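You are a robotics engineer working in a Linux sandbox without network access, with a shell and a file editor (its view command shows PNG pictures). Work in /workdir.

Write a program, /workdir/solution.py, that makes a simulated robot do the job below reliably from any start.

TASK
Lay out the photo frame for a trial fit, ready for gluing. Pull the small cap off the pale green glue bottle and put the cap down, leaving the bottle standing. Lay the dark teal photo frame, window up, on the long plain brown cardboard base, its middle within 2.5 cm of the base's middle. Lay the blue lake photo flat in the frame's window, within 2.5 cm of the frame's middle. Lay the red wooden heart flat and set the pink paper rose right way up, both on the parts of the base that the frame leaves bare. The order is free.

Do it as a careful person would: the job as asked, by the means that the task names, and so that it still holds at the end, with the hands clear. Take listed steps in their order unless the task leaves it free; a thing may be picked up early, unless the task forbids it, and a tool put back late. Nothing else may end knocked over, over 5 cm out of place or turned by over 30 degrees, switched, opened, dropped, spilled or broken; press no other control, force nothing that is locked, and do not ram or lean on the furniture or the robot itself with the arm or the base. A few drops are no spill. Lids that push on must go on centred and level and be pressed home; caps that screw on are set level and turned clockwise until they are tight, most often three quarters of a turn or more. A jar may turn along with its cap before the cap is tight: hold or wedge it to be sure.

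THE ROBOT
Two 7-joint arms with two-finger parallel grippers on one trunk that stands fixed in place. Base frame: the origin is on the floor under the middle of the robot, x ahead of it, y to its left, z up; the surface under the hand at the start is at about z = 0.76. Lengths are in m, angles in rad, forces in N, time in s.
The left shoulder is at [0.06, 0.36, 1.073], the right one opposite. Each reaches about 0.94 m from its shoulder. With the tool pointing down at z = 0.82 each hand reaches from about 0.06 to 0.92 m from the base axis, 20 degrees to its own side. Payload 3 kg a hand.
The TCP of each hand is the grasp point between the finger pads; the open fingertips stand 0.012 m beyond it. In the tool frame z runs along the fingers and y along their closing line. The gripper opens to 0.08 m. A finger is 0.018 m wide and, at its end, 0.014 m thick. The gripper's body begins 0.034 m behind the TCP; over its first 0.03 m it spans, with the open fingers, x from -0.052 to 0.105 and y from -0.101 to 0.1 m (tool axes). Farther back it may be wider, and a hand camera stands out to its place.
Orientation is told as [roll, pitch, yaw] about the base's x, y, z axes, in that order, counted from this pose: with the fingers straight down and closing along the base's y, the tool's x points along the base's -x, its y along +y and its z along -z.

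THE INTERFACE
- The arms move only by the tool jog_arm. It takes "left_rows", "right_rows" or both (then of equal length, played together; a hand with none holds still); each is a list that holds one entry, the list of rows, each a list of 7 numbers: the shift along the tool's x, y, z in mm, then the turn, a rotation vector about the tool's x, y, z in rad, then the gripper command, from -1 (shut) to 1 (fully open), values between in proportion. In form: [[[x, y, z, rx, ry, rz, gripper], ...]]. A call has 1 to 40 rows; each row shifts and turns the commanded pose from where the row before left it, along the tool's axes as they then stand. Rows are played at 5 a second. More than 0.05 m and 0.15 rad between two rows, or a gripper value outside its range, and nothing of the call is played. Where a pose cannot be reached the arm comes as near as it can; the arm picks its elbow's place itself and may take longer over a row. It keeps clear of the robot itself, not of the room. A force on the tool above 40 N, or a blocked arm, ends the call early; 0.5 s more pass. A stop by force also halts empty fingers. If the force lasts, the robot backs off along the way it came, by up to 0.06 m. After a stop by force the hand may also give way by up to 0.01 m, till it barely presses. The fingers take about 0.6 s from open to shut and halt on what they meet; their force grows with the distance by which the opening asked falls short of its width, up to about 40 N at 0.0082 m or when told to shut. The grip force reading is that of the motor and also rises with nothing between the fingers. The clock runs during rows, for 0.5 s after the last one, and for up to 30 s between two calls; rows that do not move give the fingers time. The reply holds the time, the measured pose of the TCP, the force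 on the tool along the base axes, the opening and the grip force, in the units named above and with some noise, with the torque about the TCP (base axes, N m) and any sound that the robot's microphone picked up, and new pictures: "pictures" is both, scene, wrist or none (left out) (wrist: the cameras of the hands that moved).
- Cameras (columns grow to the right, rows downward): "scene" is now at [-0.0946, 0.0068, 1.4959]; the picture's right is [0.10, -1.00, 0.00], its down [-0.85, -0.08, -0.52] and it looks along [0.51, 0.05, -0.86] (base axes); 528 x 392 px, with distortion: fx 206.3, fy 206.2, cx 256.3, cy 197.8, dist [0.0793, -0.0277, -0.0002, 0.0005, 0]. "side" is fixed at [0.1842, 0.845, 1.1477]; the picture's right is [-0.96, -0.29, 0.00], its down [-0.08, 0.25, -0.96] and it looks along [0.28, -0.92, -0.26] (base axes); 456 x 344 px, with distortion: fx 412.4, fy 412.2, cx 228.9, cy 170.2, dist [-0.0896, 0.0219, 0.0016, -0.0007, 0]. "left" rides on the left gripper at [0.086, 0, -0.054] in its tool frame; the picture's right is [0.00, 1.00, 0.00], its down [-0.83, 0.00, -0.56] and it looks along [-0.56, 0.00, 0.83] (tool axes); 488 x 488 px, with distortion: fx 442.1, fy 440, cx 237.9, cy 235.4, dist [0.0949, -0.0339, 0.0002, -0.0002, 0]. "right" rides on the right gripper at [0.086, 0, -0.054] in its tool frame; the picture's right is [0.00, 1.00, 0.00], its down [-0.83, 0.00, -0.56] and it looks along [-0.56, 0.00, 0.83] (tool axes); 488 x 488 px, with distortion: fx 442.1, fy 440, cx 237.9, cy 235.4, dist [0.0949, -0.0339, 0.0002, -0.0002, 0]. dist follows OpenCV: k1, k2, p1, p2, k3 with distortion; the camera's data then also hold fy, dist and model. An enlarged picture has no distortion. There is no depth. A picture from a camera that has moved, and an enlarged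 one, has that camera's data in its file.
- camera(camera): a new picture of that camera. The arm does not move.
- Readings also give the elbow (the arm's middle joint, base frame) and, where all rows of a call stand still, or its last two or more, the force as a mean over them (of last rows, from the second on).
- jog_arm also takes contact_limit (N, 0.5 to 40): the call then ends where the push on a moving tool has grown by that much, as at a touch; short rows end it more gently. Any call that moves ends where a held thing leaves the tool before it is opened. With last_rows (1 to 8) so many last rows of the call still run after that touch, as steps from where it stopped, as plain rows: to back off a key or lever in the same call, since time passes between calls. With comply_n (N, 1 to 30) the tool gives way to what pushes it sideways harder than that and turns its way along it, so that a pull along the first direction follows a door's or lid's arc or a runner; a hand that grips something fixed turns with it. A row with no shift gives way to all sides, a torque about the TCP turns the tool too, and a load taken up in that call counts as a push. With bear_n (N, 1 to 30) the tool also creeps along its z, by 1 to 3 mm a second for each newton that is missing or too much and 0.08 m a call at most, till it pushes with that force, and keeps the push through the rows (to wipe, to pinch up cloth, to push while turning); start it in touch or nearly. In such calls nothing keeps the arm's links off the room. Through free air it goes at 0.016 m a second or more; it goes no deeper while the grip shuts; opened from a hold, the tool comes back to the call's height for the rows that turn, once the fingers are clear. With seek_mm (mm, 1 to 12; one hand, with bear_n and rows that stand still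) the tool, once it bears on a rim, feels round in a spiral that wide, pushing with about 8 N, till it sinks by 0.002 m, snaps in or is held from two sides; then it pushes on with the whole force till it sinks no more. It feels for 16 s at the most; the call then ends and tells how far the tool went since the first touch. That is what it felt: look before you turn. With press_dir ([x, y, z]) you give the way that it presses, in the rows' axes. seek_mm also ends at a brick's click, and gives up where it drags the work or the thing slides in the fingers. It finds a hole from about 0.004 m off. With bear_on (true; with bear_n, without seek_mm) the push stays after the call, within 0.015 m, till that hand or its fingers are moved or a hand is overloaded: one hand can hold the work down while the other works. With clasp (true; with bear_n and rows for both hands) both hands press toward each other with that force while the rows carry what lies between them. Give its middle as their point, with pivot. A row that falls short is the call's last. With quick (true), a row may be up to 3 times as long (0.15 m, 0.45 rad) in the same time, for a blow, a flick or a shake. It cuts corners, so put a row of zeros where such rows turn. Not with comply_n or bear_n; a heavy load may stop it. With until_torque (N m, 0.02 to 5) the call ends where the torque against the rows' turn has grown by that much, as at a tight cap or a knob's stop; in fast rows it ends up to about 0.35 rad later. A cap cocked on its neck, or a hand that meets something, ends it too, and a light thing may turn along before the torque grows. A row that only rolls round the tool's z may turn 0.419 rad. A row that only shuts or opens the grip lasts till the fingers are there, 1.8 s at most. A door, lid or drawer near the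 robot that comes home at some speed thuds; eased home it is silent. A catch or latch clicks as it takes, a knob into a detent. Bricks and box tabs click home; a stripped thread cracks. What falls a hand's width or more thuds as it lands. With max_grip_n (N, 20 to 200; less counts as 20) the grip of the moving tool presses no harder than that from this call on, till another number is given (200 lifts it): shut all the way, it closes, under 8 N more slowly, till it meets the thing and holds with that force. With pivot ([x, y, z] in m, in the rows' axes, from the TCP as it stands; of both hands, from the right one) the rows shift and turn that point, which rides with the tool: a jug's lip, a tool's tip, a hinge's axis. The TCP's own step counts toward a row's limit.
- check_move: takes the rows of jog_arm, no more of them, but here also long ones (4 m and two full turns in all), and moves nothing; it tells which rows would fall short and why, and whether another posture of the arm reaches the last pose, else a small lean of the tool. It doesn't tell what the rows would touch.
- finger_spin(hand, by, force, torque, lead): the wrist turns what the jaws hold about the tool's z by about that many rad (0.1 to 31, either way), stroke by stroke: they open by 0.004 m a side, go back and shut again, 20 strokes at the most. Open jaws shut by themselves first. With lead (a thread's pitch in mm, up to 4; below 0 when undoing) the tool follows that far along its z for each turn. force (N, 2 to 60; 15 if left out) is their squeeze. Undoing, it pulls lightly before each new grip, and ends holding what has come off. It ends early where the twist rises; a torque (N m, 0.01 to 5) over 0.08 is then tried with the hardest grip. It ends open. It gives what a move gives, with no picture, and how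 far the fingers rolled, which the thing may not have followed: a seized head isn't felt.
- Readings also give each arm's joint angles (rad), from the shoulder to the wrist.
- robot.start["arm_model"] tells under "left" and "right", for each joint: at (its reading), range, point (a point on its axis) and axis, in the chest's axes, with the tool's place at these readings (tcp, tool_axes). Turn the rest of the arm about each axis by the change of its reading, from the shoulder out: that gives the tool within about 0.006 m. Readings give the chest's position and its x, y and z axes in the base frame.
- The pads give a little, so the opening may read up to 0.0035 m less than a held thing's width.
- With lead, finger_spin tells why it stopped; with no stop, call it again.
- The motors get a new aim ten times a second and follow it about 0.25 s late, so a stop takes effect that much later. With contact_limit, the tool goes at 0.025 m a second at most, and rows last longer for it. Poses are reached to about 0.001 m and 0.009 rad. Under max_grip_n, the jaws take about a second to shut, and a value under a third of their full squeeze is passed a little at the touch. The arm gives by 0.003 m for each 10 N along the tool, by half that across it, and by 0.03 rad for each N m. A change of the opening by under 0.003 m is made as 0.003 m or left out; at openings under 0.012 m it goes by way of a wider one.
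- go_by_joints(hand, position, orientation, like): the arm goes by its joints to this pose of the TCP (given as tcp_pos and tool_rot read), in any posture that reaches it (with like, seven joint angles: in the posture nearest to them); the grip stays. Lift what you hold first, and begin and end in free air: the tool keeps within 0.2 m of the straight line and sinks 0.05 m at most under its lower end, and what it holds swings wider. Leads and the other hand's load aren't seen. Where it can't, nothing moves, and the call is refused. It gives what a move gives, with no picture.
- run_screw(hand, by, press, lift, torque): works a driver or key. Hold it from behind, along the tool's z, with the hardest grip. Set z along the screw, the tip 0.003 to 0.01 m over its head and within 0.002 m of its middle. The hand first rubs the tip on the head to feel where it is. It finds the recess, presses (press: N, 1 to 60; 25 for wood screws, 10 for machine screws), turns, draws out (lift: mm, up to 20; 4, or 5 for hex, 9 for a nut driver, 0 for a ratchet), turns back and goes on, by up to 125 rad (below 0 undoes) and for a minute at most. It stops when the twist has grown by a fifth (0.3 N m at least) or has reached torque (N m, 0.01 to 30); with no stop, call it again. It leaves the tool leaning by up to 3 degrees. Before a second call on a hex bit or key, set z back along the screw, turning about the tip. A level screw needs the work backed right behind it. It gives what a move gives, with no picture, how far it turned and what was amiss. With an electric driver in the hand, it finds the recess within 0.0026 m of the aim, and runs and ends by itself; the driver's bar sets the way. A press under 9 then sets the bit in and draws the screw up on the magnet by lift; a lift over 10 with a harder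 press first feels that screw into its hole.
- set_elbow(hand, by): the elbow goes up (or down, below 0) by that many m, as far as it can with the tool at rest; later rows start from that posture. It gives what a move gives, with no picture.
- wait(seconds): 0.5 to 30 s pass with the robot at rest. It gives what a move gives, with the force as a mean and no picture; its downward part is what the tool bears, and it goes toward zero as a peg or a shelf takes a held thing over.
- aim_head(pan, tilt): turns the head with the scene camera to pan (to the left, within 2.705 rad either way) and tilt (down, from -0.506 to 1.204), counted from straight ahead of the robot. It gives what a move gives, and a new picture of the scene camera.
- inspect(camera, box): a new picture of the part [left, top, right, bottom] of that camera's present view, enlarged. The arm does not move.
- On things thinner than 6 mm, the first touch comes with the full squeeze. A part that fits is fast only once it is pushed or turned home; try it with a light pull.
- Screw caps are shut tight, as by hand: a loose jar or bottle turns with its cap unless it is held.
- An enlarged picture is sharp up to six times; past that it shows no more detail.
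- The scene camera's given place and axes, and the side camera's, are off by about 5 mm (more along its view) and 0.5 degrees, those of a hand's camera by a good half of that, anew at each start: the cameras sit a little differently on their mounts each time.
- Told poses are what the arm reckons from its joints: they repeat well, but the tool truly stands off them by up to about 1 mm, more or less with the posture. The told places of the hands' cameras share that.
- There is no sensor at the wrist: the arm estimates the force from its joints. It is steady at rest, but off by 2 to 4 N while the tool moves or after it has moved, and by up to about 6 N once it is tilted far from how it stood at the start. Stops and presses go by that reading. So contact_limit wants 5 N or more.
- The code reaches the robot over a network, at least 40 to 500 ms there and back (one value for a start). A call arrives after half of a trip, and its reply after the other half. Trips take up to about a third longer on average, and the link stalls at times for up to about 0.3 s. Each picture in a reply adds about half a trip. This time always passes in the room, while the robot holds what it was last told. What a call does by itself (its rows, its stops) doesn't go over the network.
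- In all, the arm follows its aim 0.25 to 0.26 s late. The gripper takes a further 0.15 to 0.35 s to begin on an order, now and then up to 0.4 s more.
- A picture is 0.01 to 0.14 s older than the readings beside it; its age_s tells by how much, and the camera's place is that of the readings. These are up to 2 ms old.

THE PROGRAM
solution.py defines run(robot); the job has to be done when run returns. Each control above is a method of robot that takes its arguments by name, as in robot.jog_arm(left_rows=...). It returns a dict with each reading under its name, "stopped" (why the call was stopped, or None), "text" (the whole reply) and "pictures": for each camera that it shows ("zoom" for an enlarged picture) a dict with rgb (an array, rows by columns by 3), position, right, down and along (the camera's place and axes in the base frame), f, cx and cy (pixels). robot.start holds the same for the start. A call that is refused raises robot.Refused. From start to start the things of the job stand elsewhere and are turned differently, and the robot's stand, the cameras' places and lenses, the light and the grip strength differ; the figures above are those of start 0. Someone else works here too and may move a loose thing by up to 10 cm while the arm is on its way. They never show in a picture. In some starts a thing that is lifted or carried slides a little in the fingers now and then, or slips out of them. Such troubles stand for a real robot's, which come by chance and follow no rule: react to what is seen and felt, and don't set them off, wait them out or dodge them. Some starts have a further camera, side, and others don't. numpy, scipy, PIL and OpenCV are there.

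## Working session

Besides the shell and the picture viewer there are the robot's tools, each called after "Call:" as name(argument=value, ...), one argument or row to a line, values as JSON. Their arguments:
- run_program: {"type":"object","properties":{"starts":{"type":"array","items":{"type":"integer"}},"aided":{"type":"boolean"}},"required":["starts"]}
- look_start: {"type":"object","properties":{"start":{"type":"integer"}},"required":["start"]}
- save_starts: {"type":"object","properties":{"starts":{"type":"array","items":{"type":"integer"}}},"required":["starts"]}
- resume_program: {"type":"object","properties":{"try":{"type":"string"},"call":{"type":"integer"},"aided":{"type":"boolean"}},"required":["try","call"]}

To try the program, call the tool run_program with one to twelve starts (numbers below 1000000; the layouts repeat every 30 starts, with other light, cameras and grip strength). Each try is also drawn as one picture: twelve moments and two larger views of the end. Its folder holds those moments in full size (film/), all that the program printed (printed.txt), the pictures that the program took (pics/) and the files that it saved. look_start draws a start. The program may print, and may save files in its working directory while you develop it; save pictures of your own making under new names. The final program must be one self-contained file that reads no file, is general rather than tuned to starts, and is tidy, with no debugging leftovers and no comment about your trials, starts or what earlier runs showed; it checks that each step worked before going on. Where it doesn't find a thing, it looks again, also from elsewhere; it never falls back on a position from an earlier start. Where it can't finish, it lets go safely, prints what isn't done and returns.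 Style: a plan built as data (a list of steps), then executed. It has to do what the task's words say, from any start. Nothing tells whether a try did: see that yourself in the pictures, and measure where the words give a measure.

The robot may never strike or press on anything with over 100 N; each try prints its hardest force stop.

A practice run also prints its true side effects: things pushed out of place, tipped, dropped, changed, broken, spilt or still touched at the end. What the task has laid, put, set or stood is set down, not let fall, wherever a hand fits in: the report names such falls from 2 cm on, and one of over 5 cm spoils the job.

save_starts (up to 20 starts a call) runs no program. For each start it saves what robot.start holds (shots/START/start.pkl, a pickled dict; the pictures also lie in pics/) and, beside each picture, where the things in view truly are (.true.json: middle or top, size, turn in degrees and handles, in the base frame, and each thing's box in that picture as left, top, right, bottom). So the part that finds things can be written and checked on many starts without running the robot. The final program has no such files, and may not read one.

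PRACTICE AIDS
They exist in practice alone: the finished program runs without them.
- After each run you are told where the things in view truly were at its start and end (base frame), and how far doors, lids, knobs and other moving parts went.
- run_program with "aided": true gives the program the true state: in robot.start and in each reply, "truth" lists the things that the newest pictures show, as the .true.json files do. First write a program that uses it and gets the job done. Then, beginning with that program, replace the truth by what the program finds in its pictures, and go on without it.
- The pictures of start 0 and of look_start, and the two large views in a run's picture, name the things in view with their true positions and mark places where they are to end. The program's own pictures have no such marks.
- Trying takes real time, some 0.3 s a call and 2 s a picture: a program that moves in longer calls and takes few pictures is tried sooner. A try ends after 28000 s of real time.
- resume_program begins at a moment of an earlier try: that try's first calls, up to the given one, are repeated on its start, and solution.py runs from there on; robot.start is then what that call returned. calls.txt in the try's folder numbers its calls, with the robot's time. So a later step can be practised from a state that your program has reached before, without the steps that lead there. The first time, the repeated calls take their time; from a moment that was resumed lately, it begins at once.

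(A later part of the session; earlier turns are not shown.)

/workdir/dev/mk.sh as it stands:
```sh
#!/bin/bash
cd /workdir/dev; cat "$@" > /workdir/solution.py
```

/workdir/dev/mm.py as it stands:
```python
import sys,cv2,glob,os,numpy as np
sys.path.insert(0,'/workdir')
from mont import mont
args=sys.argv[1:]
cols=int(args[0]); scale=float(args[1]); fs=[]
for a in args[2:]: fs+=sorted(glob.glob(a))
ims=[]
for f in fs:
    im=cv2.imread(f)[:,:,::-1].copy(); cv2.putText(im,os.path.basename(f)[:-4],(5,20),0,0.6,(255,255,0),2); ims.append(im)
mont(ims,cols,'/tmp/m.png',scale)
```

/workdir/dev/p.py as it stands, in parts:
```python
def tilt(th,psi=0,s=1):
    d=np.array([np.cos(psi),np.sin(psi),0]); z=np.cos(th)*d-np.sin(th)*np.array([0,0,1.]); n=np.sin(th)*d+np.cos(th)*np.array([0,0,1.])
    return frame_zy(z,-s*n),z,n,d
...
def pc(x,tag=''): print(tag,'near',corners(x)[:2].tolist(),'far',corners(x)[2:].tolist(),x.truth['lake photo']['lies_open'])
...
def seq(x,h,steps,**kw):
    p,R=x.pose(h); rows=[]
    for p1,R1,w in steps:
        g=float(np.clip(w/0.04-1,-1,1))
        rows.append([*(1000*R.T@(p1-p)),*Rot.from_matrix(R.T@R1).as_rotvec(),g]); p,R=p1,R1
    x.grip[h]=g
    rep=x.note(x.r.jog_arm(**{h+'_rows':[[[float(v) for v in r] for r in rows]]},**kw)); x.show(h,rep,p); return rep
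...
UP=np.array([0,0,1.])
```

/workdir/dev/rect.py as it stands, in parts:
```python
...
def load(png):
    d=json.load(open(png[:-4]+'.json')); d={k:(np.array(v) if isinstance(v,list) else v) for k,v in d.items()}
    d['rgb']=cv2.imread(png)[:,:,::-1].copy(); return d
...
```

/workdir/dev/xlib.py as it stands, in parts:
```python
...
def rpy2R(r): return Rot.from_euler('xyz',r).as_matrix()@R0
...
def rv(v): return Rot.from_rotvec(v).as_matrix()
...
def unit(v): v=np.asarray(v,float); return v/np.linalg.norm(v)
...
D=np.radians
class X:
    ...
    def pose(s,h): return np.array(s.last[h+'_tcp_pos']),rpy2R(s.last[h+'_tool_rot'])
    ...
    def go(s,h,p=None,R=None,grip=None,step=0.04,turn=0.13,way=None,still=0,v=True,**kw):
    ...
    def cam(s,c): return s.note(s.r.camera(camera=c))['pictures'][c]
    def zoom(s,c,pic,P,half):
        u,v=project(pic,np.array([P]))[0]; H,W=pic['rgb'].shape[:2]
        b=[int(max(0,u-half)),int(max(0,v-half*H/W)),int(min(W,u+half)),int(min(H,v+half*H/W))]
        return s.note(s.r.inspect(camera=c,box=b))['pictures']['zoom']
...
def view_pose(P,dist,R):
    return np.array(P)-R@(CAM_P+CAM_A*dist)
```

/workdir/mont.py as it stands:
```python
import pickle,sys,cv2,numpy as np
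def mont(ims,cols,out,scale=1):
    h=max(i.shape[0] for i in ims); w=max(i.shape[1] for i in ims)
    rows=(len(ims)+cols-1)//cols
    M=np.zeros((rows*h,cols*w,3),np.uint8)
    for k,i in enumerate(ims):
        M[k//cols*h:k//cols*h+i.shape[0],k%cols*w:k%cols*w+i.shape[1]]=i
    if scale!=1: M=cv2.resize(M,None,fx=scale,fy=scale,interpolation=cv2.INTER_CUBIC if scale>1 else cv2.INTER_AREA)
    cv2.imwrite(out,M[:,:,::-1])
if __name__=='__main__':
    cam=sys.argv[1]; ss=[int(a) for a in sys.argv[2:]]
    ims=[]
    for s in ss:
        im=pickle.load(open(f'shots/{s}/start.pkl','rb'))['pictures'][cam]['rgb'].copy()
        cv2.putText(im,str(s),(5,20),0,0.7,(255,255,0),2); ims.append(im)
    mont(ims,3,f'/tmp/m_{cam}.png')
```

Call:
run_program(
  starts=[0],
  aided=true,
)

```text
start 0: the program ran to its end; ended at 66 s after 36 calls; force stops 0; side effects: none; picture: runs/009_start0/film.png
truly, at the start (base frame, m): glue bottle middle [0.503, 0.26, 0.824], turned 53.0 degrees; photo frame middle [0.464, 0.041, 0.765], turned -90.0 degrees; cardboard base top [0.54, -0.184, 0.77], turned 87.0 degrees; lake photo middle [0.6, -0.06, 0.761], its own corners [[0.548, -0.034, 0.76], [0.556, -0.098, 0.76], [0.652, -0.086, 0.76], [0.644, -0.023, 0.76]], 100% lying open; wooden heart middle [0.588, -0.29, 0.762], turned -76.0 degrees; cardboard base middle [0.542, -0.185, 0.765], turned 91.0 degrees; rolled paper rose middle [0.339, -0.341, 0.766], turned -109.0 degrees; glue bottle cap middle [0.503, 0.26, 0.88], turned 53.0 degrees; cardboard dress cut-out middle [0.655, 0.235, 0.762], turned -85.0 degrees; cardboard strut middle [0.7, 0.31, 0.762], turned -102.0 degrees; marked backing board middle [0.71, 0.435, 0.762], turned -4.0 degrees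; poppies photo middle [0.575, 0.46, 0.762], its own corners [[0.532, 0.499, 0.76], [0.522, 0.436, 0.76], [0.618, 0.421, 0.76], [0.628, 0.484, 0.76]], 100% lying open; glue brush middle [0.816, 0.343, 0.765], turned -86.0 degrees; paint brush middle [0.854, 0.373, 0.765], turned -93.0 degrees; glue pot lid middle [0.915, 0.2, 0.807], turned -90.0 degrees; masking tape roll middle [0.78, -0.25, 0.769], turned -90.0 degrees
truly, at the end (base frame, m): glue bottle middle [0.502, 0.26, 0.824], turned 53.0 degrees; photo frame middle [0.464, 0.041, 0.765], turned -90.0 degrees; cardboard base top [0.54, -0.184, 0.77], turned 87.0 degrees; lake photo middle [0.6, -0.06, 0.761], its own corners [[0.548, -0.034, 0.76], [0.556, -0.098, 0.76], [0.652, -0.086, 0.76], [0.644, -0.023, 0.76]], 100% lying open; wooden heart middle [0.588, -0.29, 0.762], turned -76.0 degrees; cardboard base middle [0.542, -0.185, 0.765], turned 91.0 degrees; rolled paper rose middle [0.339, -0.341, 0.766], turned -109.0 degrees; glue bottle cap middle [0.502, 0.26, 0.88], turned 53.0 degrees; cardboard dress cut-out middle [0.655, 0.235, 0.762], turned -85.0 degrees; cardboard strut middle [0.7, 0.31, 0.762], turned -102.0 degrees; poppies photo middle [0.575, 0.46, 0.762], its own corners [[0.532, 0.499, 0.76], [0.522, 0.436, 0.76], [0.618, 0.421, 0.76], [0.628, 0.484, 0.76]], 100% lying open; marked backing board middle [0.71, 0.435, 0.762], turned -4.0 degrees; glue brush middle [0.816, 0.343, 0.765], turned -86.0 degrees; green paper sheet middle [0.65, -0.568, 0.762], its own corners [[0.541, -0.423, 0.761], [0.549, -0.718, 0.77], [0.759, -0.711, 0.774], [0.751, -0.417, 0.761]], 100% lying open; teal cover paper middle [0.64, 0.59, 0.76], its own corners [[0.516, 0.651, 0.762], [0.51, 0.542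, 0.762], [0.764, 0.528, 0.762], [0.77, 0.638, 0.762]], 100% lying open
truly, parts that move: printer print key slides from 0 (shut) to 2 (open) mm: -0 at the start, -0 to -0 on the way, -0 at the end; printer power key slides from 0 (shut) to 2 (open) mm: -0 at the start, -0 to -0 on the way, -0 at the end
0, 'tilt': 0, 'foot_top_z': [0.876, 0.899]}
t=37.8 left p=[0.5027, 0.2596, 0.8916] rot=[0.002, 0.0, 0.005] F=[-0.7, 0.9, -0.9] op=0.013 gf=18.0 stop=None 
t=40.2 left p=[0.5028, 0.2597, 0.8856] rot=[0.002, 0.0, -0.004] F=[0.3, 0.3, -0.8] op=0.013 gf=18.5 stop=None err [-0.2 -0.3  0.6]
t=41.6 left p=[0.5028, 0.2597, 0.8854] rot=[0.002, 0.0, -0.004] F=[0.1, 0.2, 0.0] op=0.0401 gf=0.0 stop=None 
t=43.2 left p=[0.5028, 0.2604, 1.0292] rot=[0.0, 0.002, 0.003] F=[0.9, -0.2, 0.0] op=0.0401 gf=0.0 stop=None err [-0.2  0.4 -0.8]
{'name': 'glue bottle', 'centre': [0.502, 0.26, 0.824], 'size': [0.039, 0.039, 0.128], 'yaw': 53.0, 'tilt': 0, 'foot_top_z': [0.76, 0.888]} {'name': 'glue bottle cap', 'centre': [0.502, 0.26, 0.88], 'size': [0.015, 0.015, 0.023], 'yaw': 53.0, 'tilt': 0, 'foot_top_z': [0.869, 0.892]}
t=44.9 right p=[0.4993, -0.2996, 0.9497] rot=[0.002, -0.002, 0.002] F=[1.7, 0.6, 1.5] op=0.08 gf=0.1 stop=None err [-0.7  0.4 -0.3]
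t=48.1 right p=[0.3001, -0.0988, 0.9005] rot=[-0.002, 0.004, 1.499] F=[1.4, 0.4, 0.7] op=0.08 gf=0.0 stop=None err [0.1 1.2 0.5]
t=51.2 right p=[0.6998, -0.2017, 0.898] rot=[0.504, -0.004, 1.499] F=[-1.5, -2.2, 0.8] op=0.08 gf=0.0 stop=None err [-0.2 -1.7 -2. ]
t=54.8 right p=[0.8502, -0.2999, 0.8518] rot=[0.004, -0.4, -0.002] F=[-0.1, 1.0, -1.8] op=0.08 gf=0.1 stop=None err [0.2 0.1 1.8]
t=57.8 right p=[0.5, -0.3002, 0.9485] rot=[-0.007, -0.002, 0.003] F=[3.5, 1.4, -1.3] op=0.08 gf=0.0 stop=None err [ 0.  -0.2 -1.5]
t=58.8 right p=[0.5001, -0.2992, 0.9505] rot=[0.002, 0.0, -0.005] F=[1.8, 1.2, -1.0] op=0.08 gf=0.1 stop=None err [0.1 0.8 0.5]
[ 0.73  -0.141 -0.602  2.553 -0.12   0.71   0.23 ]
t=61.4 right p=[0.5002, -0.2001, 0.9702] rot=[-0.002, 0.0, 0.302] F=[1.1, -1.1, -0.9] op=0.08 gf=0.1 stop=None 
[0.002, -0.096, 0.347, 2.461, 0.045, 0.771, 0.012] 4, 0.17, -0.1]
right_opening: 0.08
right_grip_force: 0.1
right_joint angles: [0.002, -0.096, 0.347, 2.461, 0.045, 0.771, 0.012]
right_elbow: [0.107, -0.3321, 1.395]
chest position: [0.0001, -0.0001, 1.073]
chest axes: [[1.0, 0.0, 0.0], [0.0, 1.0, 0.0], [0.0, 0.0, 1.0]]
head pan, tilt: [0.098, 1.028]
t=62.8 right p=[0.5496, -0.1991, 0.899] rot=[0.0, 0.002, -0.002] F=[-0.4, -0.1, 0.3] op=0.08 gf=0.1 stop=None err [-0.4  0.9 -1. ]
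t=63.8 right p=[0.5505, -0.2011, 0.9007] rot=[0.002, 0.002, -0.002] F=[0.6, 1.9, -0.2] op=0.08 gf=0.0 stop=None err [ 0.5 -1.1  0.7]
t=66.0 right p=[0.3495, -0.2998, 0.8995] rot=[0.002, 0.0, 0.0] F=[1.5, -0.4, 0.7] op=0.08 gf=0.1 stop=None err [-0.5  0.2 -0.5]
```

```bash
cd /workdir; ls runs/009_start0; sed -n '8,22p' runs/009_start0/printed.txt | cut -c1-330;  python3 dev/mm.py 4 0.9 'runs/009_start0/pics/*zoom.png' $(ls runs/009_start0/pics/*left.png | sed -n '2,4p')
```

```text
calls.txt
film
film.png
log.pkl
pics
printed.txt
solution.py
t=27.8 left p=[0.503, 0.26, 0.9501] rot=[-0.003, 0.0, -0.002] F=[0.0, -0.2, -0.3] op=0.0399 gf=0.1 stop=None err [0.  0.  0.1]
t=30.2 left p=[0.5032, 0.2599, 0.8847] rot=[-0.003, 0.002, -0.002] F=[0.0, -0.2, -0.6] op=0.0399 gf=0.0 stop=None err [ 0.2 -0.1 -0.3]
t=32.9 left p=[0.5033, 0.2599, 0.8848] rot=[-0.003, 0.0, -0.002] F=[0.1, -0.3, -0.7] op=0.013 gf=17.6 stop=None 
t=34.4 left p=[0.5033, 0.2599, 0.8848] rot=[-0.003, 0.0, -0.002] F=[0.3, -0.3, -0.7] op=0.013 gf=18.2 stop=None 
t=35.9 left p=[0.5026, 0.2596, 0.8917] rot=[0.002, 0.0, 0.005] F=[-0.5, 1.1, -1.0] op=0.013 gf=18.1 stop=None err [-0.4 -0.4 -0.3]
{'name': 'glue bottle', 'centre': [0.502, 0.26, 0.831], 'size': [0.039, 0.039, 0.128], 'yaw': 54.0, 'tilt': 0, 'foot_top_z': [0.767, 0.895]} {'name': 'glue bottle cap', 'centre': [0.502, 0.26, 0.887], 'size': [0.015, 0.015, 0.023], 'yaw': 54.0, 'tilt': 0, 'foot_top_z': [0.876, 0.899]}
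t=37.8 left p=[0.5027, 0.2596, 0.8916] rot=[0.002, 0.0, 0.005] F=[-0.7, 0.9, -0.9] op=0.013 gf=18.0 stop=None 
t=40.2 left p=[0.5028, 0.2597, 0.8856] rot=[0.002, 0.0, -0.004] F=[0.3, 0.3, -0.8] op=0.013 gf=18.5 stop=None err [-0.2 -0.3  0.6]
t=41.6 left p=[0.5028, 0.2597, 0.8854] rot=[0.002, 0.0, -0.004] F=[0.1, 0.2, 0.0] op=0.0401 gf=0.0 stop=None 
t=43.2 left p=[0.5028, 0.2604, 1.0292] rot=[0.0, 0.002, 0.003] F=[0.9, -0.2, 0.0] op=0.0401 gf=0.0 stop=None err [-0.2  0.4 -0.8]
{'name': 'glue bottle', 'centre': [0.502, 0.26, 0.824], 'size': [0.039, 0.039, 0.128], 'yaw': 53.0, 'tilt': 0, 'foot_top_z': [0.76, 0.888]} {'name': 'glue bottle cap', 'centre': [0.502, 0.26, 0.88], 'size': [0.015, 0.015, 0.023], 'yaw': 53.0, 'tilt': 0, 'foot_top_z': [0.869, 0.892]}
t=44.9 right p=[0.4993, -0.2996, 0.9497] rot=[0.002, -0.002, 0.002] F=[1.7, 0.6, 1.5] op=0.08 gf=0.1 stop=None err [-0.7  0.4 -0.3]
t=48.1 right p=[0.3001, -0.0988, 0.9005] rot=[-0.002, 0.004, 1.499] F=[1.4, 0.4, 0.7] op=0.08 gf=0.0 stop=None err [0.1 1.2 0.5]
t=51.2 right p=[0.6998, -0.2017, 0.898] rot=[0.504, -0.004, 1.499] F=[-1.5, -2.2, 0.8] op=0.08 gf=0.0 stop=None err [-0.2 -1.7 -2. ]
t=54.8 right p=[0.8502, -0.2999, 0.8518] rot=[0.004, -0.4, -0.002] F=[-0.1, 1.0, -1.8] op=0.08 gf=0.1 stop=None err [0.2 0.1 1.8]
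```

View /tmp/m.png

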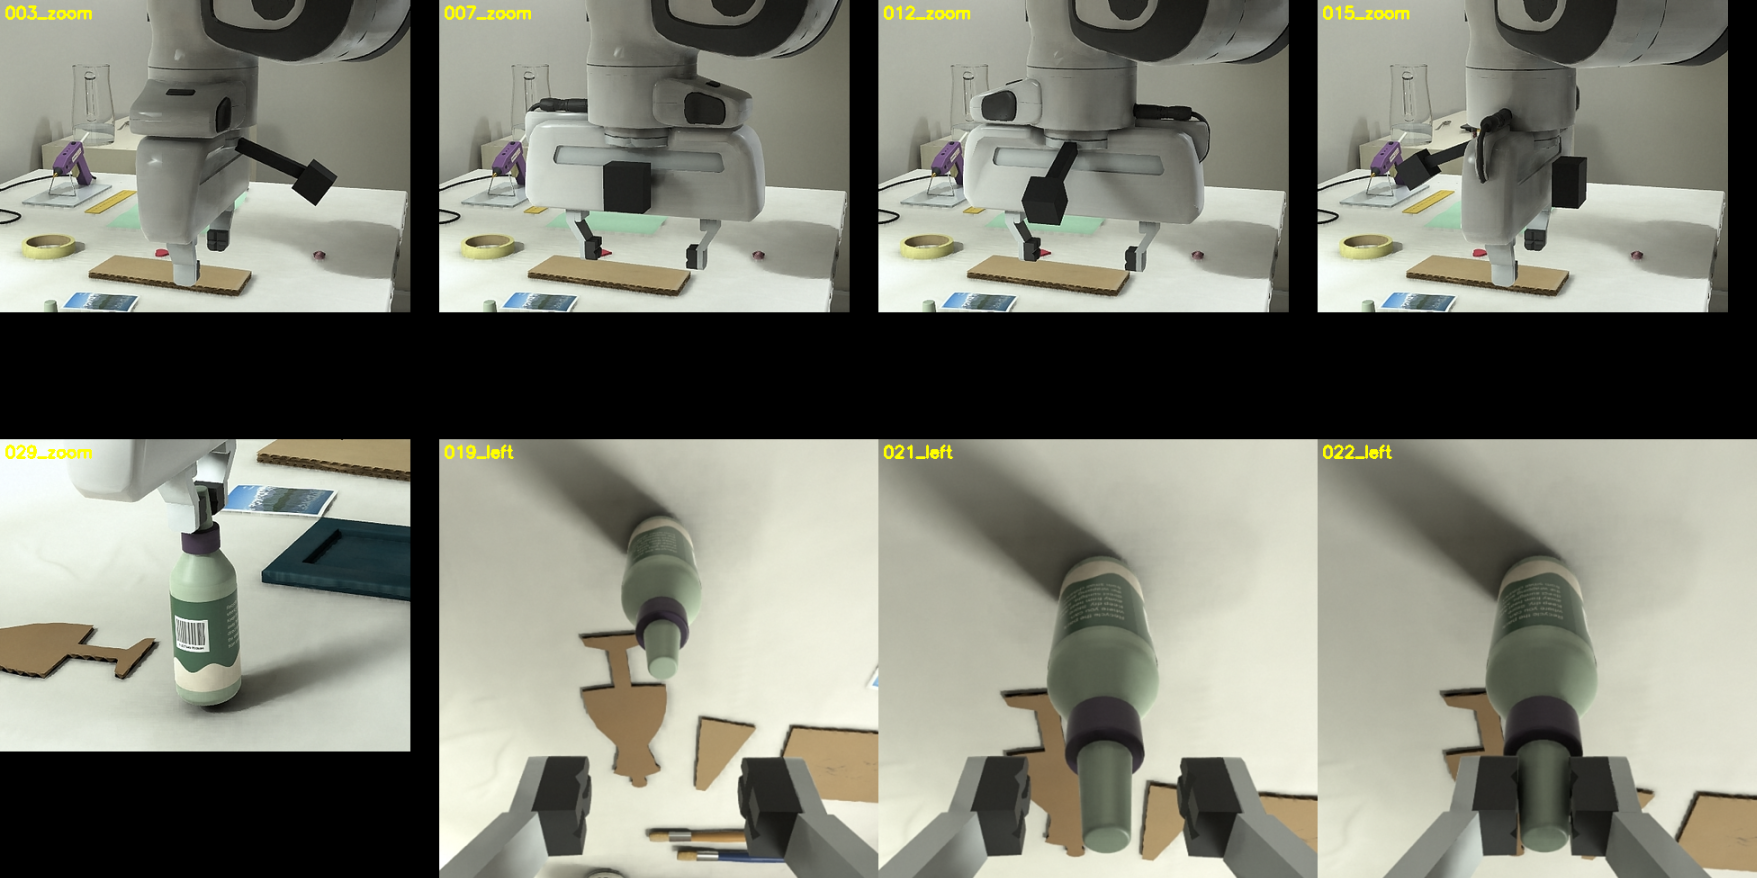

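```bash
cd /workdir/dev; cat > kin0.py <<'E'
from xlib import *
st=pickle.load(open('../shots/0/start.pkl','rb'))
class K:
    def __init__(s,m):
        s.at=np.array(m['at']); s.lo,s.hi=np.array(m['range']).T; s.pt=np.array(m['point'])+[0,0,1.073]; s.ax=np.array([unit(a) for a in m['axis']]); s.tcp=np.array(m['tcp'])+[0,0,1.073]; s.R=np.array(m['tool_axes']).T
    def fk(s,q):
        R=np.eye(3); t=np.zeros(3); P=[];A=[]
        for i in range(7):
            P.append(R@s.pt[i]+t); A.append(R@s.ax[i])
            r=rv(s.ax[i]*(q[i]-s.at[i])); t=t+R@(s.pt[i]-r@s.pt[i]); R=R@r
        p=R@s.tcp+t; P=np.array(P); A=np.array(A)
        return p,R@s.R,np.vstack([np.cross(A,p-P).T,A.T])
    def track(s,q,p1,R1,n=30,home=None,k=0):
        q=np.array(q,float); p0,R0_,_=s.fk(q); w=Rot.from_matrix(R0_.T@R1).as_rotvec()
        for a in np.linspace(0,1,n+1)[1:]:
            for it in range(3):
                p,R,J=s.fk(q); e=np.r_[p0+(p1-p0)*a-p,Rot.from_matrix(R0_@rv(w*a)@R.T).as_rotvec()]
                q+=np.linalg.pinv(J)@e
        return q
if __name__=='__main__':
    np.set_printoptions(precision=3,suppress=True,linewidth=150)
    for h,q0,q1,p,R in pickle.load(open('../runs/009_start0/log.pkl','rb')):
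        k=K(st['arm_model'][h]); q=k.track(q0,p,R)
        print(h,np.array(q1),'d',q-q1,'fkerr',np.round(1000*(k.fk(q1)[0]-p),1))
E
python3 kin0.py
```

```text
left [ 0.22  -0.529  0.157  2.937  0.117  0.73   0.271] d [ 0.002  0.002 -0.004 -0.004 -0.002  0.004 -0.002] fkerr [-0.8  0.2 -0.9]
left [-0.061 -0.574  0.485  2.916  0.365  0.784  1.663] d [ 0.002  0.003 -0.002  0.006  0.003 -0.012 -0.005] fkerr [ 0.  -0.6  1.7]
left [ 0.22  -0.525  0.154  2.93   0.117  0.738  0.258] d [-0.001 -0.002  0.002  0.002  0.    -0.003  0.009] fkerr [0.1 0.  0. ]
left [ 0.492 -0.529 -0.168  2.934 -0.129  0.731 -1.127] d [ 0.003  0.001 -0.002 -0.002  0.001  0.004 -0.001] fkerr [0.4 0.3 0. ]
left [ 0.77  -0.576 -0.496  2.925 -0.375  0.768 -2.517] d [ 0.003  0.002  0.    -0.004 -0.003  0.007 -0.002] fkerr [-0.4 -0.2 -0.5]
left [ 0.49  -0.527 -0.164  2.932 -0.12   0.735 -1.133] d [ 0.002 -0.001 -0.002  0.    -0.005  0.     0.003] fkerr [-0.1 -0.3 -0.1]
left [ 0.209 -0.527  0.169  2.932  0.12   0.735  0.269] d [ 0.003 -0.001 -0.004  0.     0.004  0.    -0.006] fkerr [ 0.1  0.3 -0.2]
left [ 0.101 -0.091  0.12   2.524  0.021  0.707  0.204] d [ 0.003  0.    -0.001 -0.    -0.005  0.001  0.006] fkerr [0.3 0.5 0.2]
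left [ 0.099  0.066  0.12   2.552 -0.01   0.524  0.227] d [ 0.001 -0.002 -0.     0.002 -0.005  0.     0.006] fkerr [ 0.6  0.1 -0.2]
left [ 0.101  0.045  0.12   2.552 -0.014  0.545  0.239] d [-0.001  0.001  0.001  0.     0.003 -0.001 -0.009] fkerr [ 0.  -0.1  0.4]
left [ 0.101  0.063  0.12   2.553 -0.019  0.527  0.234] d [-0.001  0.001 -0.     0.001  0.004 -0.003 -0.001] fkerr [-0.1 -0.4  0.5]
left [ 0.103 -0.23   0.115  2.438  0.033  0.934  0.201] d [ 0.002 -0.001 -0.001  0.    -0.001 -0.001 -0.004] fkerr [-0.   0.5 -0.4]
right [ 0.079 -0.119  0.058  2.559  0.012  0.7    0.124] d [ 0.     0.001 -0.001 -0.003 -0.002  0.004  0.004] fkerr [-0.6  0.4 -0.4]
right [ 0.602 -0.25   0.253  2.862  0.117  0.527 -0.752] d [ 0.003 -0.    -0.005  0.003  0.005 -0.005 -0.008] fkerr [0.1 0.8 0.6]
right [ 0.209  0.873 -0.014  1.148  0.143  1.609 -1.333] d [ 0.017 -0.003 -0.022 -0.002  0.011  0.002 -0.003] fkerr [-0.4 -1.6 -2.4]
right [ 0.365  0.92  -0.349  1.433  0.464  0.457 -0.176] d [ 0.     0.001 -0.     0.002 -0.003 -0.003  0.   ] fkerr [0.4 0.5 1.4]
right [ 0.73  -0.138 -0.602  2.557 -0.133  0.702  0.23 ] d [ 0.014 -0.005 -0.015 -0.003  0.006  0.007 -0.001] fkerr [-0.1 -0.4 -1.9]
right [ 0.73  -0.141 -0.602  2.553 -0.12   0.71   0.23 ] d [ 0.001 -0.001 -0.002  0.001 -0.004 -0.002 -0.004] fkerr [0.1 0.4 0.1]
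right [-0.002  0.185  0.314  2.34  -0.094  0.63   0.386] d [ 0.001 -0.002 -0.002  0.002 -0.001 -0.002 -0.003] fkerr [-0.1  0.7 -0.6]
right [-0.003  0.182  0.312  2.34  -0.093  0.63   0.379] d [ 0.     0.001  0.002  0.002 -0.003 -0.002  0.004] fkerr [ 0.8 -0.7  0.8]
right [-0.147 -0.471  0.468  3.03   0.391  0.572 -0.056] d [ 0.177  0.023 -0.234  0.009 -0.197 -0.024  0.131] fkerr [ 0.1 -0.  -0.3]
```

```bash
cd /workdir/dev; sed -n '28,36p' ../runs/008_start0/calls.txt; cat > e8.py <<'E'
def run(robot):
    x=X(robot); T=x.truth; h='right'; x.grip[h]=-1
    def snap(P,half=45):
        sd=x.cam('side'); x.zoom('side',sd,P,half); pc(x)
    x.cam('scene')
    L=0.097; dep=0.014
    def tip(f,d,phi,th,dep=dep,push=0):
        end=f-d*(L*np.cos(phi)-push)+UP*L*np.sin(phi)
        return end+dep*(d*np.cos(th)-UP*np.sin(th))
    fr=T['photo frame']
    psi=D(fr['yaw']-90); d=np.array([np.cos(psi),np.sin(psi),0])
    f=np.array(fr['centre'])+d*(L/2+0.001); f[2]=0.7745
    t=D(38); tp=tip(f,d,t+D(2),t)
    p,R,_=st(tp,t,psi,0)
    x.go(h,way=[(x.pose(h)[0]+[0,0,0.01],None),(p+[0,0,0.03],R)],pictures='wrist'); pc(x)
    x.go(h,p,R,step=0.005,pictures='wrist'); snap(f,60)
    S=[(p,R,0.08)]*4
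    seq(x,h,S,pictures='wrist'); snap(f,60)
    p,R=x.pose(h); tp=p+0.012*R[:,2]-0.04*tilt(t,psi)[2]; print('tip',tp)
    end=f-d*(L-0.002)+UP*0.018
    S=[st(tp+(end-tp)*k,t+(D(62)-t)*k,psi,0.08) for k in np.linspace(0,1,11)[1:]]
    seq(x,h,S,pictures='wrist'); snap(f,60)
    S=[st(end-d*0.012*k,D(62),psi,0.08) for k in np.linspace(0,1,4)[1:]]
    seq(x,h,S,pictures='wrist'); snap(f,60)
    x.go(h,x.pose(h)[0]+[0,0,0.06],step=0.01)
    R=rpy2R([0,D(20),0]); x.go(h,view_pose(fr['centre'],0.22,R),R,pictures='wrist'); pc(x); print(T['photo frame'],T['lake photo']['centre'])
E
./mk.sh xlib.py p.py e8.py
```

```text
28 54.0 s jog_arm
29 57.9 s jog_arm
30 60.2 s jog_arm
31 64.4 s jog_arm
32 64.8 s camera
33 65.3 s inspect
34 67.4 s jog_arm
35 67.8 s check_move
36 68.1 s check_move
```

Call:
resume_program(
  try="008_start0",
  call=34,
  aided=true,
)

```text
start 0: the program ran to its end; ended at 88 s after 16 calls; force stops 0; side effects: none; picture: runs/010_start0/film.png
truly, at the start (base frame, m): glue bottle middle [0.503, 0.26, 0.824], turned 53.0 degrees; photo frame middle [0.464, 0.041, 0.765], turned -90.0 degrees; cardboard base top [0.54, -0.184, 0.77], turned 87.0 degrees; lake photo middle [0.6, -0.06, 0.761], its own corners [[0.548, -0.034, 0.76], [0.556, -0.098, 0.76], [0.652, -0.086, 0.76], [0.644, -0.023, 0.76]], 100% lying open; wooden heart middle [0.588, -0.29, 0.762], turned -76.0 degrees; cardboard base middle [0.542, -0.185, 0.765], turned 91.0 degrees; rolled paper rose middle [0.339, -0.341, 0.766], turned -109.0 degrees; glue bottle cap middle [0.503, 0.26, 0.88], turned 53.0 degrees; cardboard dress cut-out middle [0.655, 0.235, 0.762], turned -85.0 degrees; cardboard strut middle [0.7, 0.31, 0.762], turned -102.0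 degrees; marked backing board middle [0.71, 0.435, 0.762], turned -4.0 degrees; poppies photo middle [0.575, 0.46, 0.762], its own corners [[0.532, 0.499, 0.76], [0.522, 0.436, 0.76], [0.618, 0.421, 0.76], [0.628, 0.484, 0.76]], 100% lying open; glue brush middle [0.816, 0.343, 0.765], turned -86.0 degrees; paint brush middle [0.854, 0.373, 0.765], turned -93.0 degrees; glue pot lid middle [0.915, 0.2, 0.807], turned -90.0 degrees; masking tape roll middle [0.78, -0.25, 0.769], turned -90.0 degrees
truly, at the end (base frame, m): glue bottle middle [0.503, 0.26, 0.824], turned 53.0 degrees; photo frame middle [0.541, -0.186, 0.775], turned -4.0 degrees; cardboard base top [0.54, -0.184, 0.77], turned 87.0 degrees; lake photo middle [0.543, -0.193, 0.776], its own corners [[0.578, -0.146, 0.774], [0.514, -0.143, 0.774], [0.509, -0.24, 0.774], [0.572, -0.243, 0.774]], 100% lying open; wooden heart middle [0.588, -0.29, 0.762], turned -76.0 degrees; cardboard base middle [0.542, -0.185, 0.765], turned 91.0 degrees; rolled paper rose middle [0.339, -0.341, 0.766], turned -109.0 degrees; glue bottle cap middle [0.503, 0.26, 0.88], turned 53.0 degrees; masking tape roll middle [0.78, -0.25, 0.769], turned -90.0 degrees; cardboard dress cut-out middle [0.655, 0.235, 0.762], turned -85.0 degrees; cardboard strut middle [0.7, 0.31, 0.762], turned -102.0 degrees; marked backing board middle [0.71, 0.435, 0.762], turned -4.0 degrees; poppies photo middle [0.575, 0.46, 0.762], its own corners [[0.532, 0.499, 0.76], [0.522, 0.436, 0.76], [0.618, 0.421, 0.76], [0.628, 0.484, 0.76]], 100% lying open; glue brush middle [0.816, 0.343, 0.765], turned -86.0 degrees; paint brush middle [0.854, 0.373, 0.765], turned -93.0 degrees; glue pot lid middle [0.915, 0.2, 0.807], turned -90.0 degrees
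t=71.5 right p=[0.5428, -0.1616, 0.8656] rot=[-0.902, 0.005, -0.065] F=[-0.5, 0.5, 0.2] op=0.0017 gf=40.4 stop=None err [ 0.2  1.2 -0. ]
 near [[0.576, -0.161, 0.866], [0.512, -0.159, 0.867]] far [[0.51, -0.232, 0.803], [0.574, -0.234, 0.803]] 0.88
t=73.8 right p=[0.5428, -0.1635, 0.8349] rot=[-0.911, -0.003, -0.07] F=[0.0, 1.6, 1.7] op=0.0017 gf=40.7 stop=None err [ 0.2 -0.7 -0.7]
 near [[0.576, -0.163, 0.836], [0.512, -0.161, 0.836]] far [[0.51, -0.236, 0.774], [0.574, -0.238, 0.774]] 0.85
t=76.3 right p=[0.5426, -0.1626, 0.8357] rot=[-0.911, -0.002, -0.077] F=[0.9, 1.5, 0.3] op=0.0796 gf=0.0 stop=None err [-0.   0.2  0.1]
 near [[0.578, -0.142, 0.803], [0.514, -0.139, 0.804]] far [[0.509, -0.231, 0.774], [0.573, -0.234, 0.774]] 1.0
tip [ 0.54360318 -0.14748797  0.79682411]
t=80.1 right p=[0.5419, -0.1706, 0.8228] rot=[-0.485, 0.002, -0.068] F=[1.5, 0.3, 0.1] op=0.0796 gf=0.0 stop=None err [-0.2 -0.4  0.9]
 near [[0.578, -0.146, 0.774], [0.514, -0.143, 0.774]] far [[0.509, -0.24, 0.774], [0.572, -0.243, 0.774]] 1.0
t=82.6 right p=[0.5433, -0.1585, 0.8212] rot=[-0.485, 0.002, -0.07] F=[0.7, -0.8, -0.6] op=0.0796 gf=0.0 stop=None err [ 0.4 -0.2 -0.7]
 near [[0.578, -0.146, 0.774], [0.514, -0.143, 0.774]] far [[0.509, -0.24, 0.774], [0.572, -0.243, 0.774]] 1.0
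t=85.5 right p=[0.5427, -0.1589, 0.8819] rot=[-0.485, 0.002, -0.07] F=[1.2, 0.8, -2.4] op=0.0796 gf=0.1 stop=None err [-0.6 -0.4  0.7]
t=87.5 right p=[0.5498, -0.1855, 0.9079] rot=[0.0, 0.348, 0.003] F=[-0.4, 1.6, 0.2] op=0.0796 gf=0.1 stop=None err [ 0.5  0.5 -0.2]
 near [[0.578, -0.146, 0.774], [0.514, -0.143, 0.774]] far [[0.509, -0.24, 0.774], [0.572, -0.243, 0.774]] 1.0
{'name': 'photo frame', 'centre': [0.541, -0.186, 0.775], 'size': [0.113, 0.157, 0.01], 'yaw': -4.0, 'tilt': 0, 'foot_top_z': [0.77, 0.781]} [0.543, -0.193, 0.776]
```

```bash
cd /workdir; head -9 runs/010_start0/printed.txt | cut -c1-150;  python3 dev/mm.py 4 0.8 'runs/010_start0/pics/*zoom.png' $(ls runs/010_start0/pics/*right.png | tail -4)
```

```text
t=71.5 right p=[0.5428, -0.1616, 0.8656] rot=[-0.902, 0.005, -0.065] F=[-0.5, 0.5, 0.2] op=0.0017 gf=40.4 stop=None err [ 0.2  1.2 -0. ]
 near [[0.576, -0.161, 0.866], [0.512, -0.159, 0.867]] far [[0.51, -0.232, 0.803], [0.574, -0.234, 0.803]] 0.88
t=73.8 right p=[0.5428, -0.1635, 0.8349] rot=[-0.911, -0.003, -0.07] F=[0.0, 1.6, 1.7] op=0.0017 gf=40.7 stop=None err [ 0.2 -0.7 -0.7]
 near [[0.576, -0.163, 0.836], [0.512, -0.161, 0.836]] far [[0.51, -0.236, 0.774], [0.574, -0.238, 0.774]] 0.85
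t=76.3 right p=[0.5426, -0.1626, 0.8357] rot=[-0.911, -0.002, -0.077] F=[0.9, 1.5, 0.3] op=0.0796 gf=0.0 stop=None err [-0.   0.2  0.1]
 near [[0.578, -0.142, 0.803], [0.514, -0.139, 0.804]] far [[0.509, -0.231, 0.774], [0.573, -0.234, 0.774]] 1.0
tip [ 0.54360318 -0.14748797  0.79682411]
t=80.1 right p=[0.5419, -0.1706, 0.8228] rot=[-0.485, 0.002, -0.068] F=[1.5, 0.3, 0.1] op=0.0796 gf=0.0 stop=None err [-0.2 -0.4  0.9]
 near [[0.578, -0.146, 0.774], [0.514, -0.143, 0.774]] far [[0.509, -0.24, 0.774], [0.572, -0.243, 0.774]] 1.0
```

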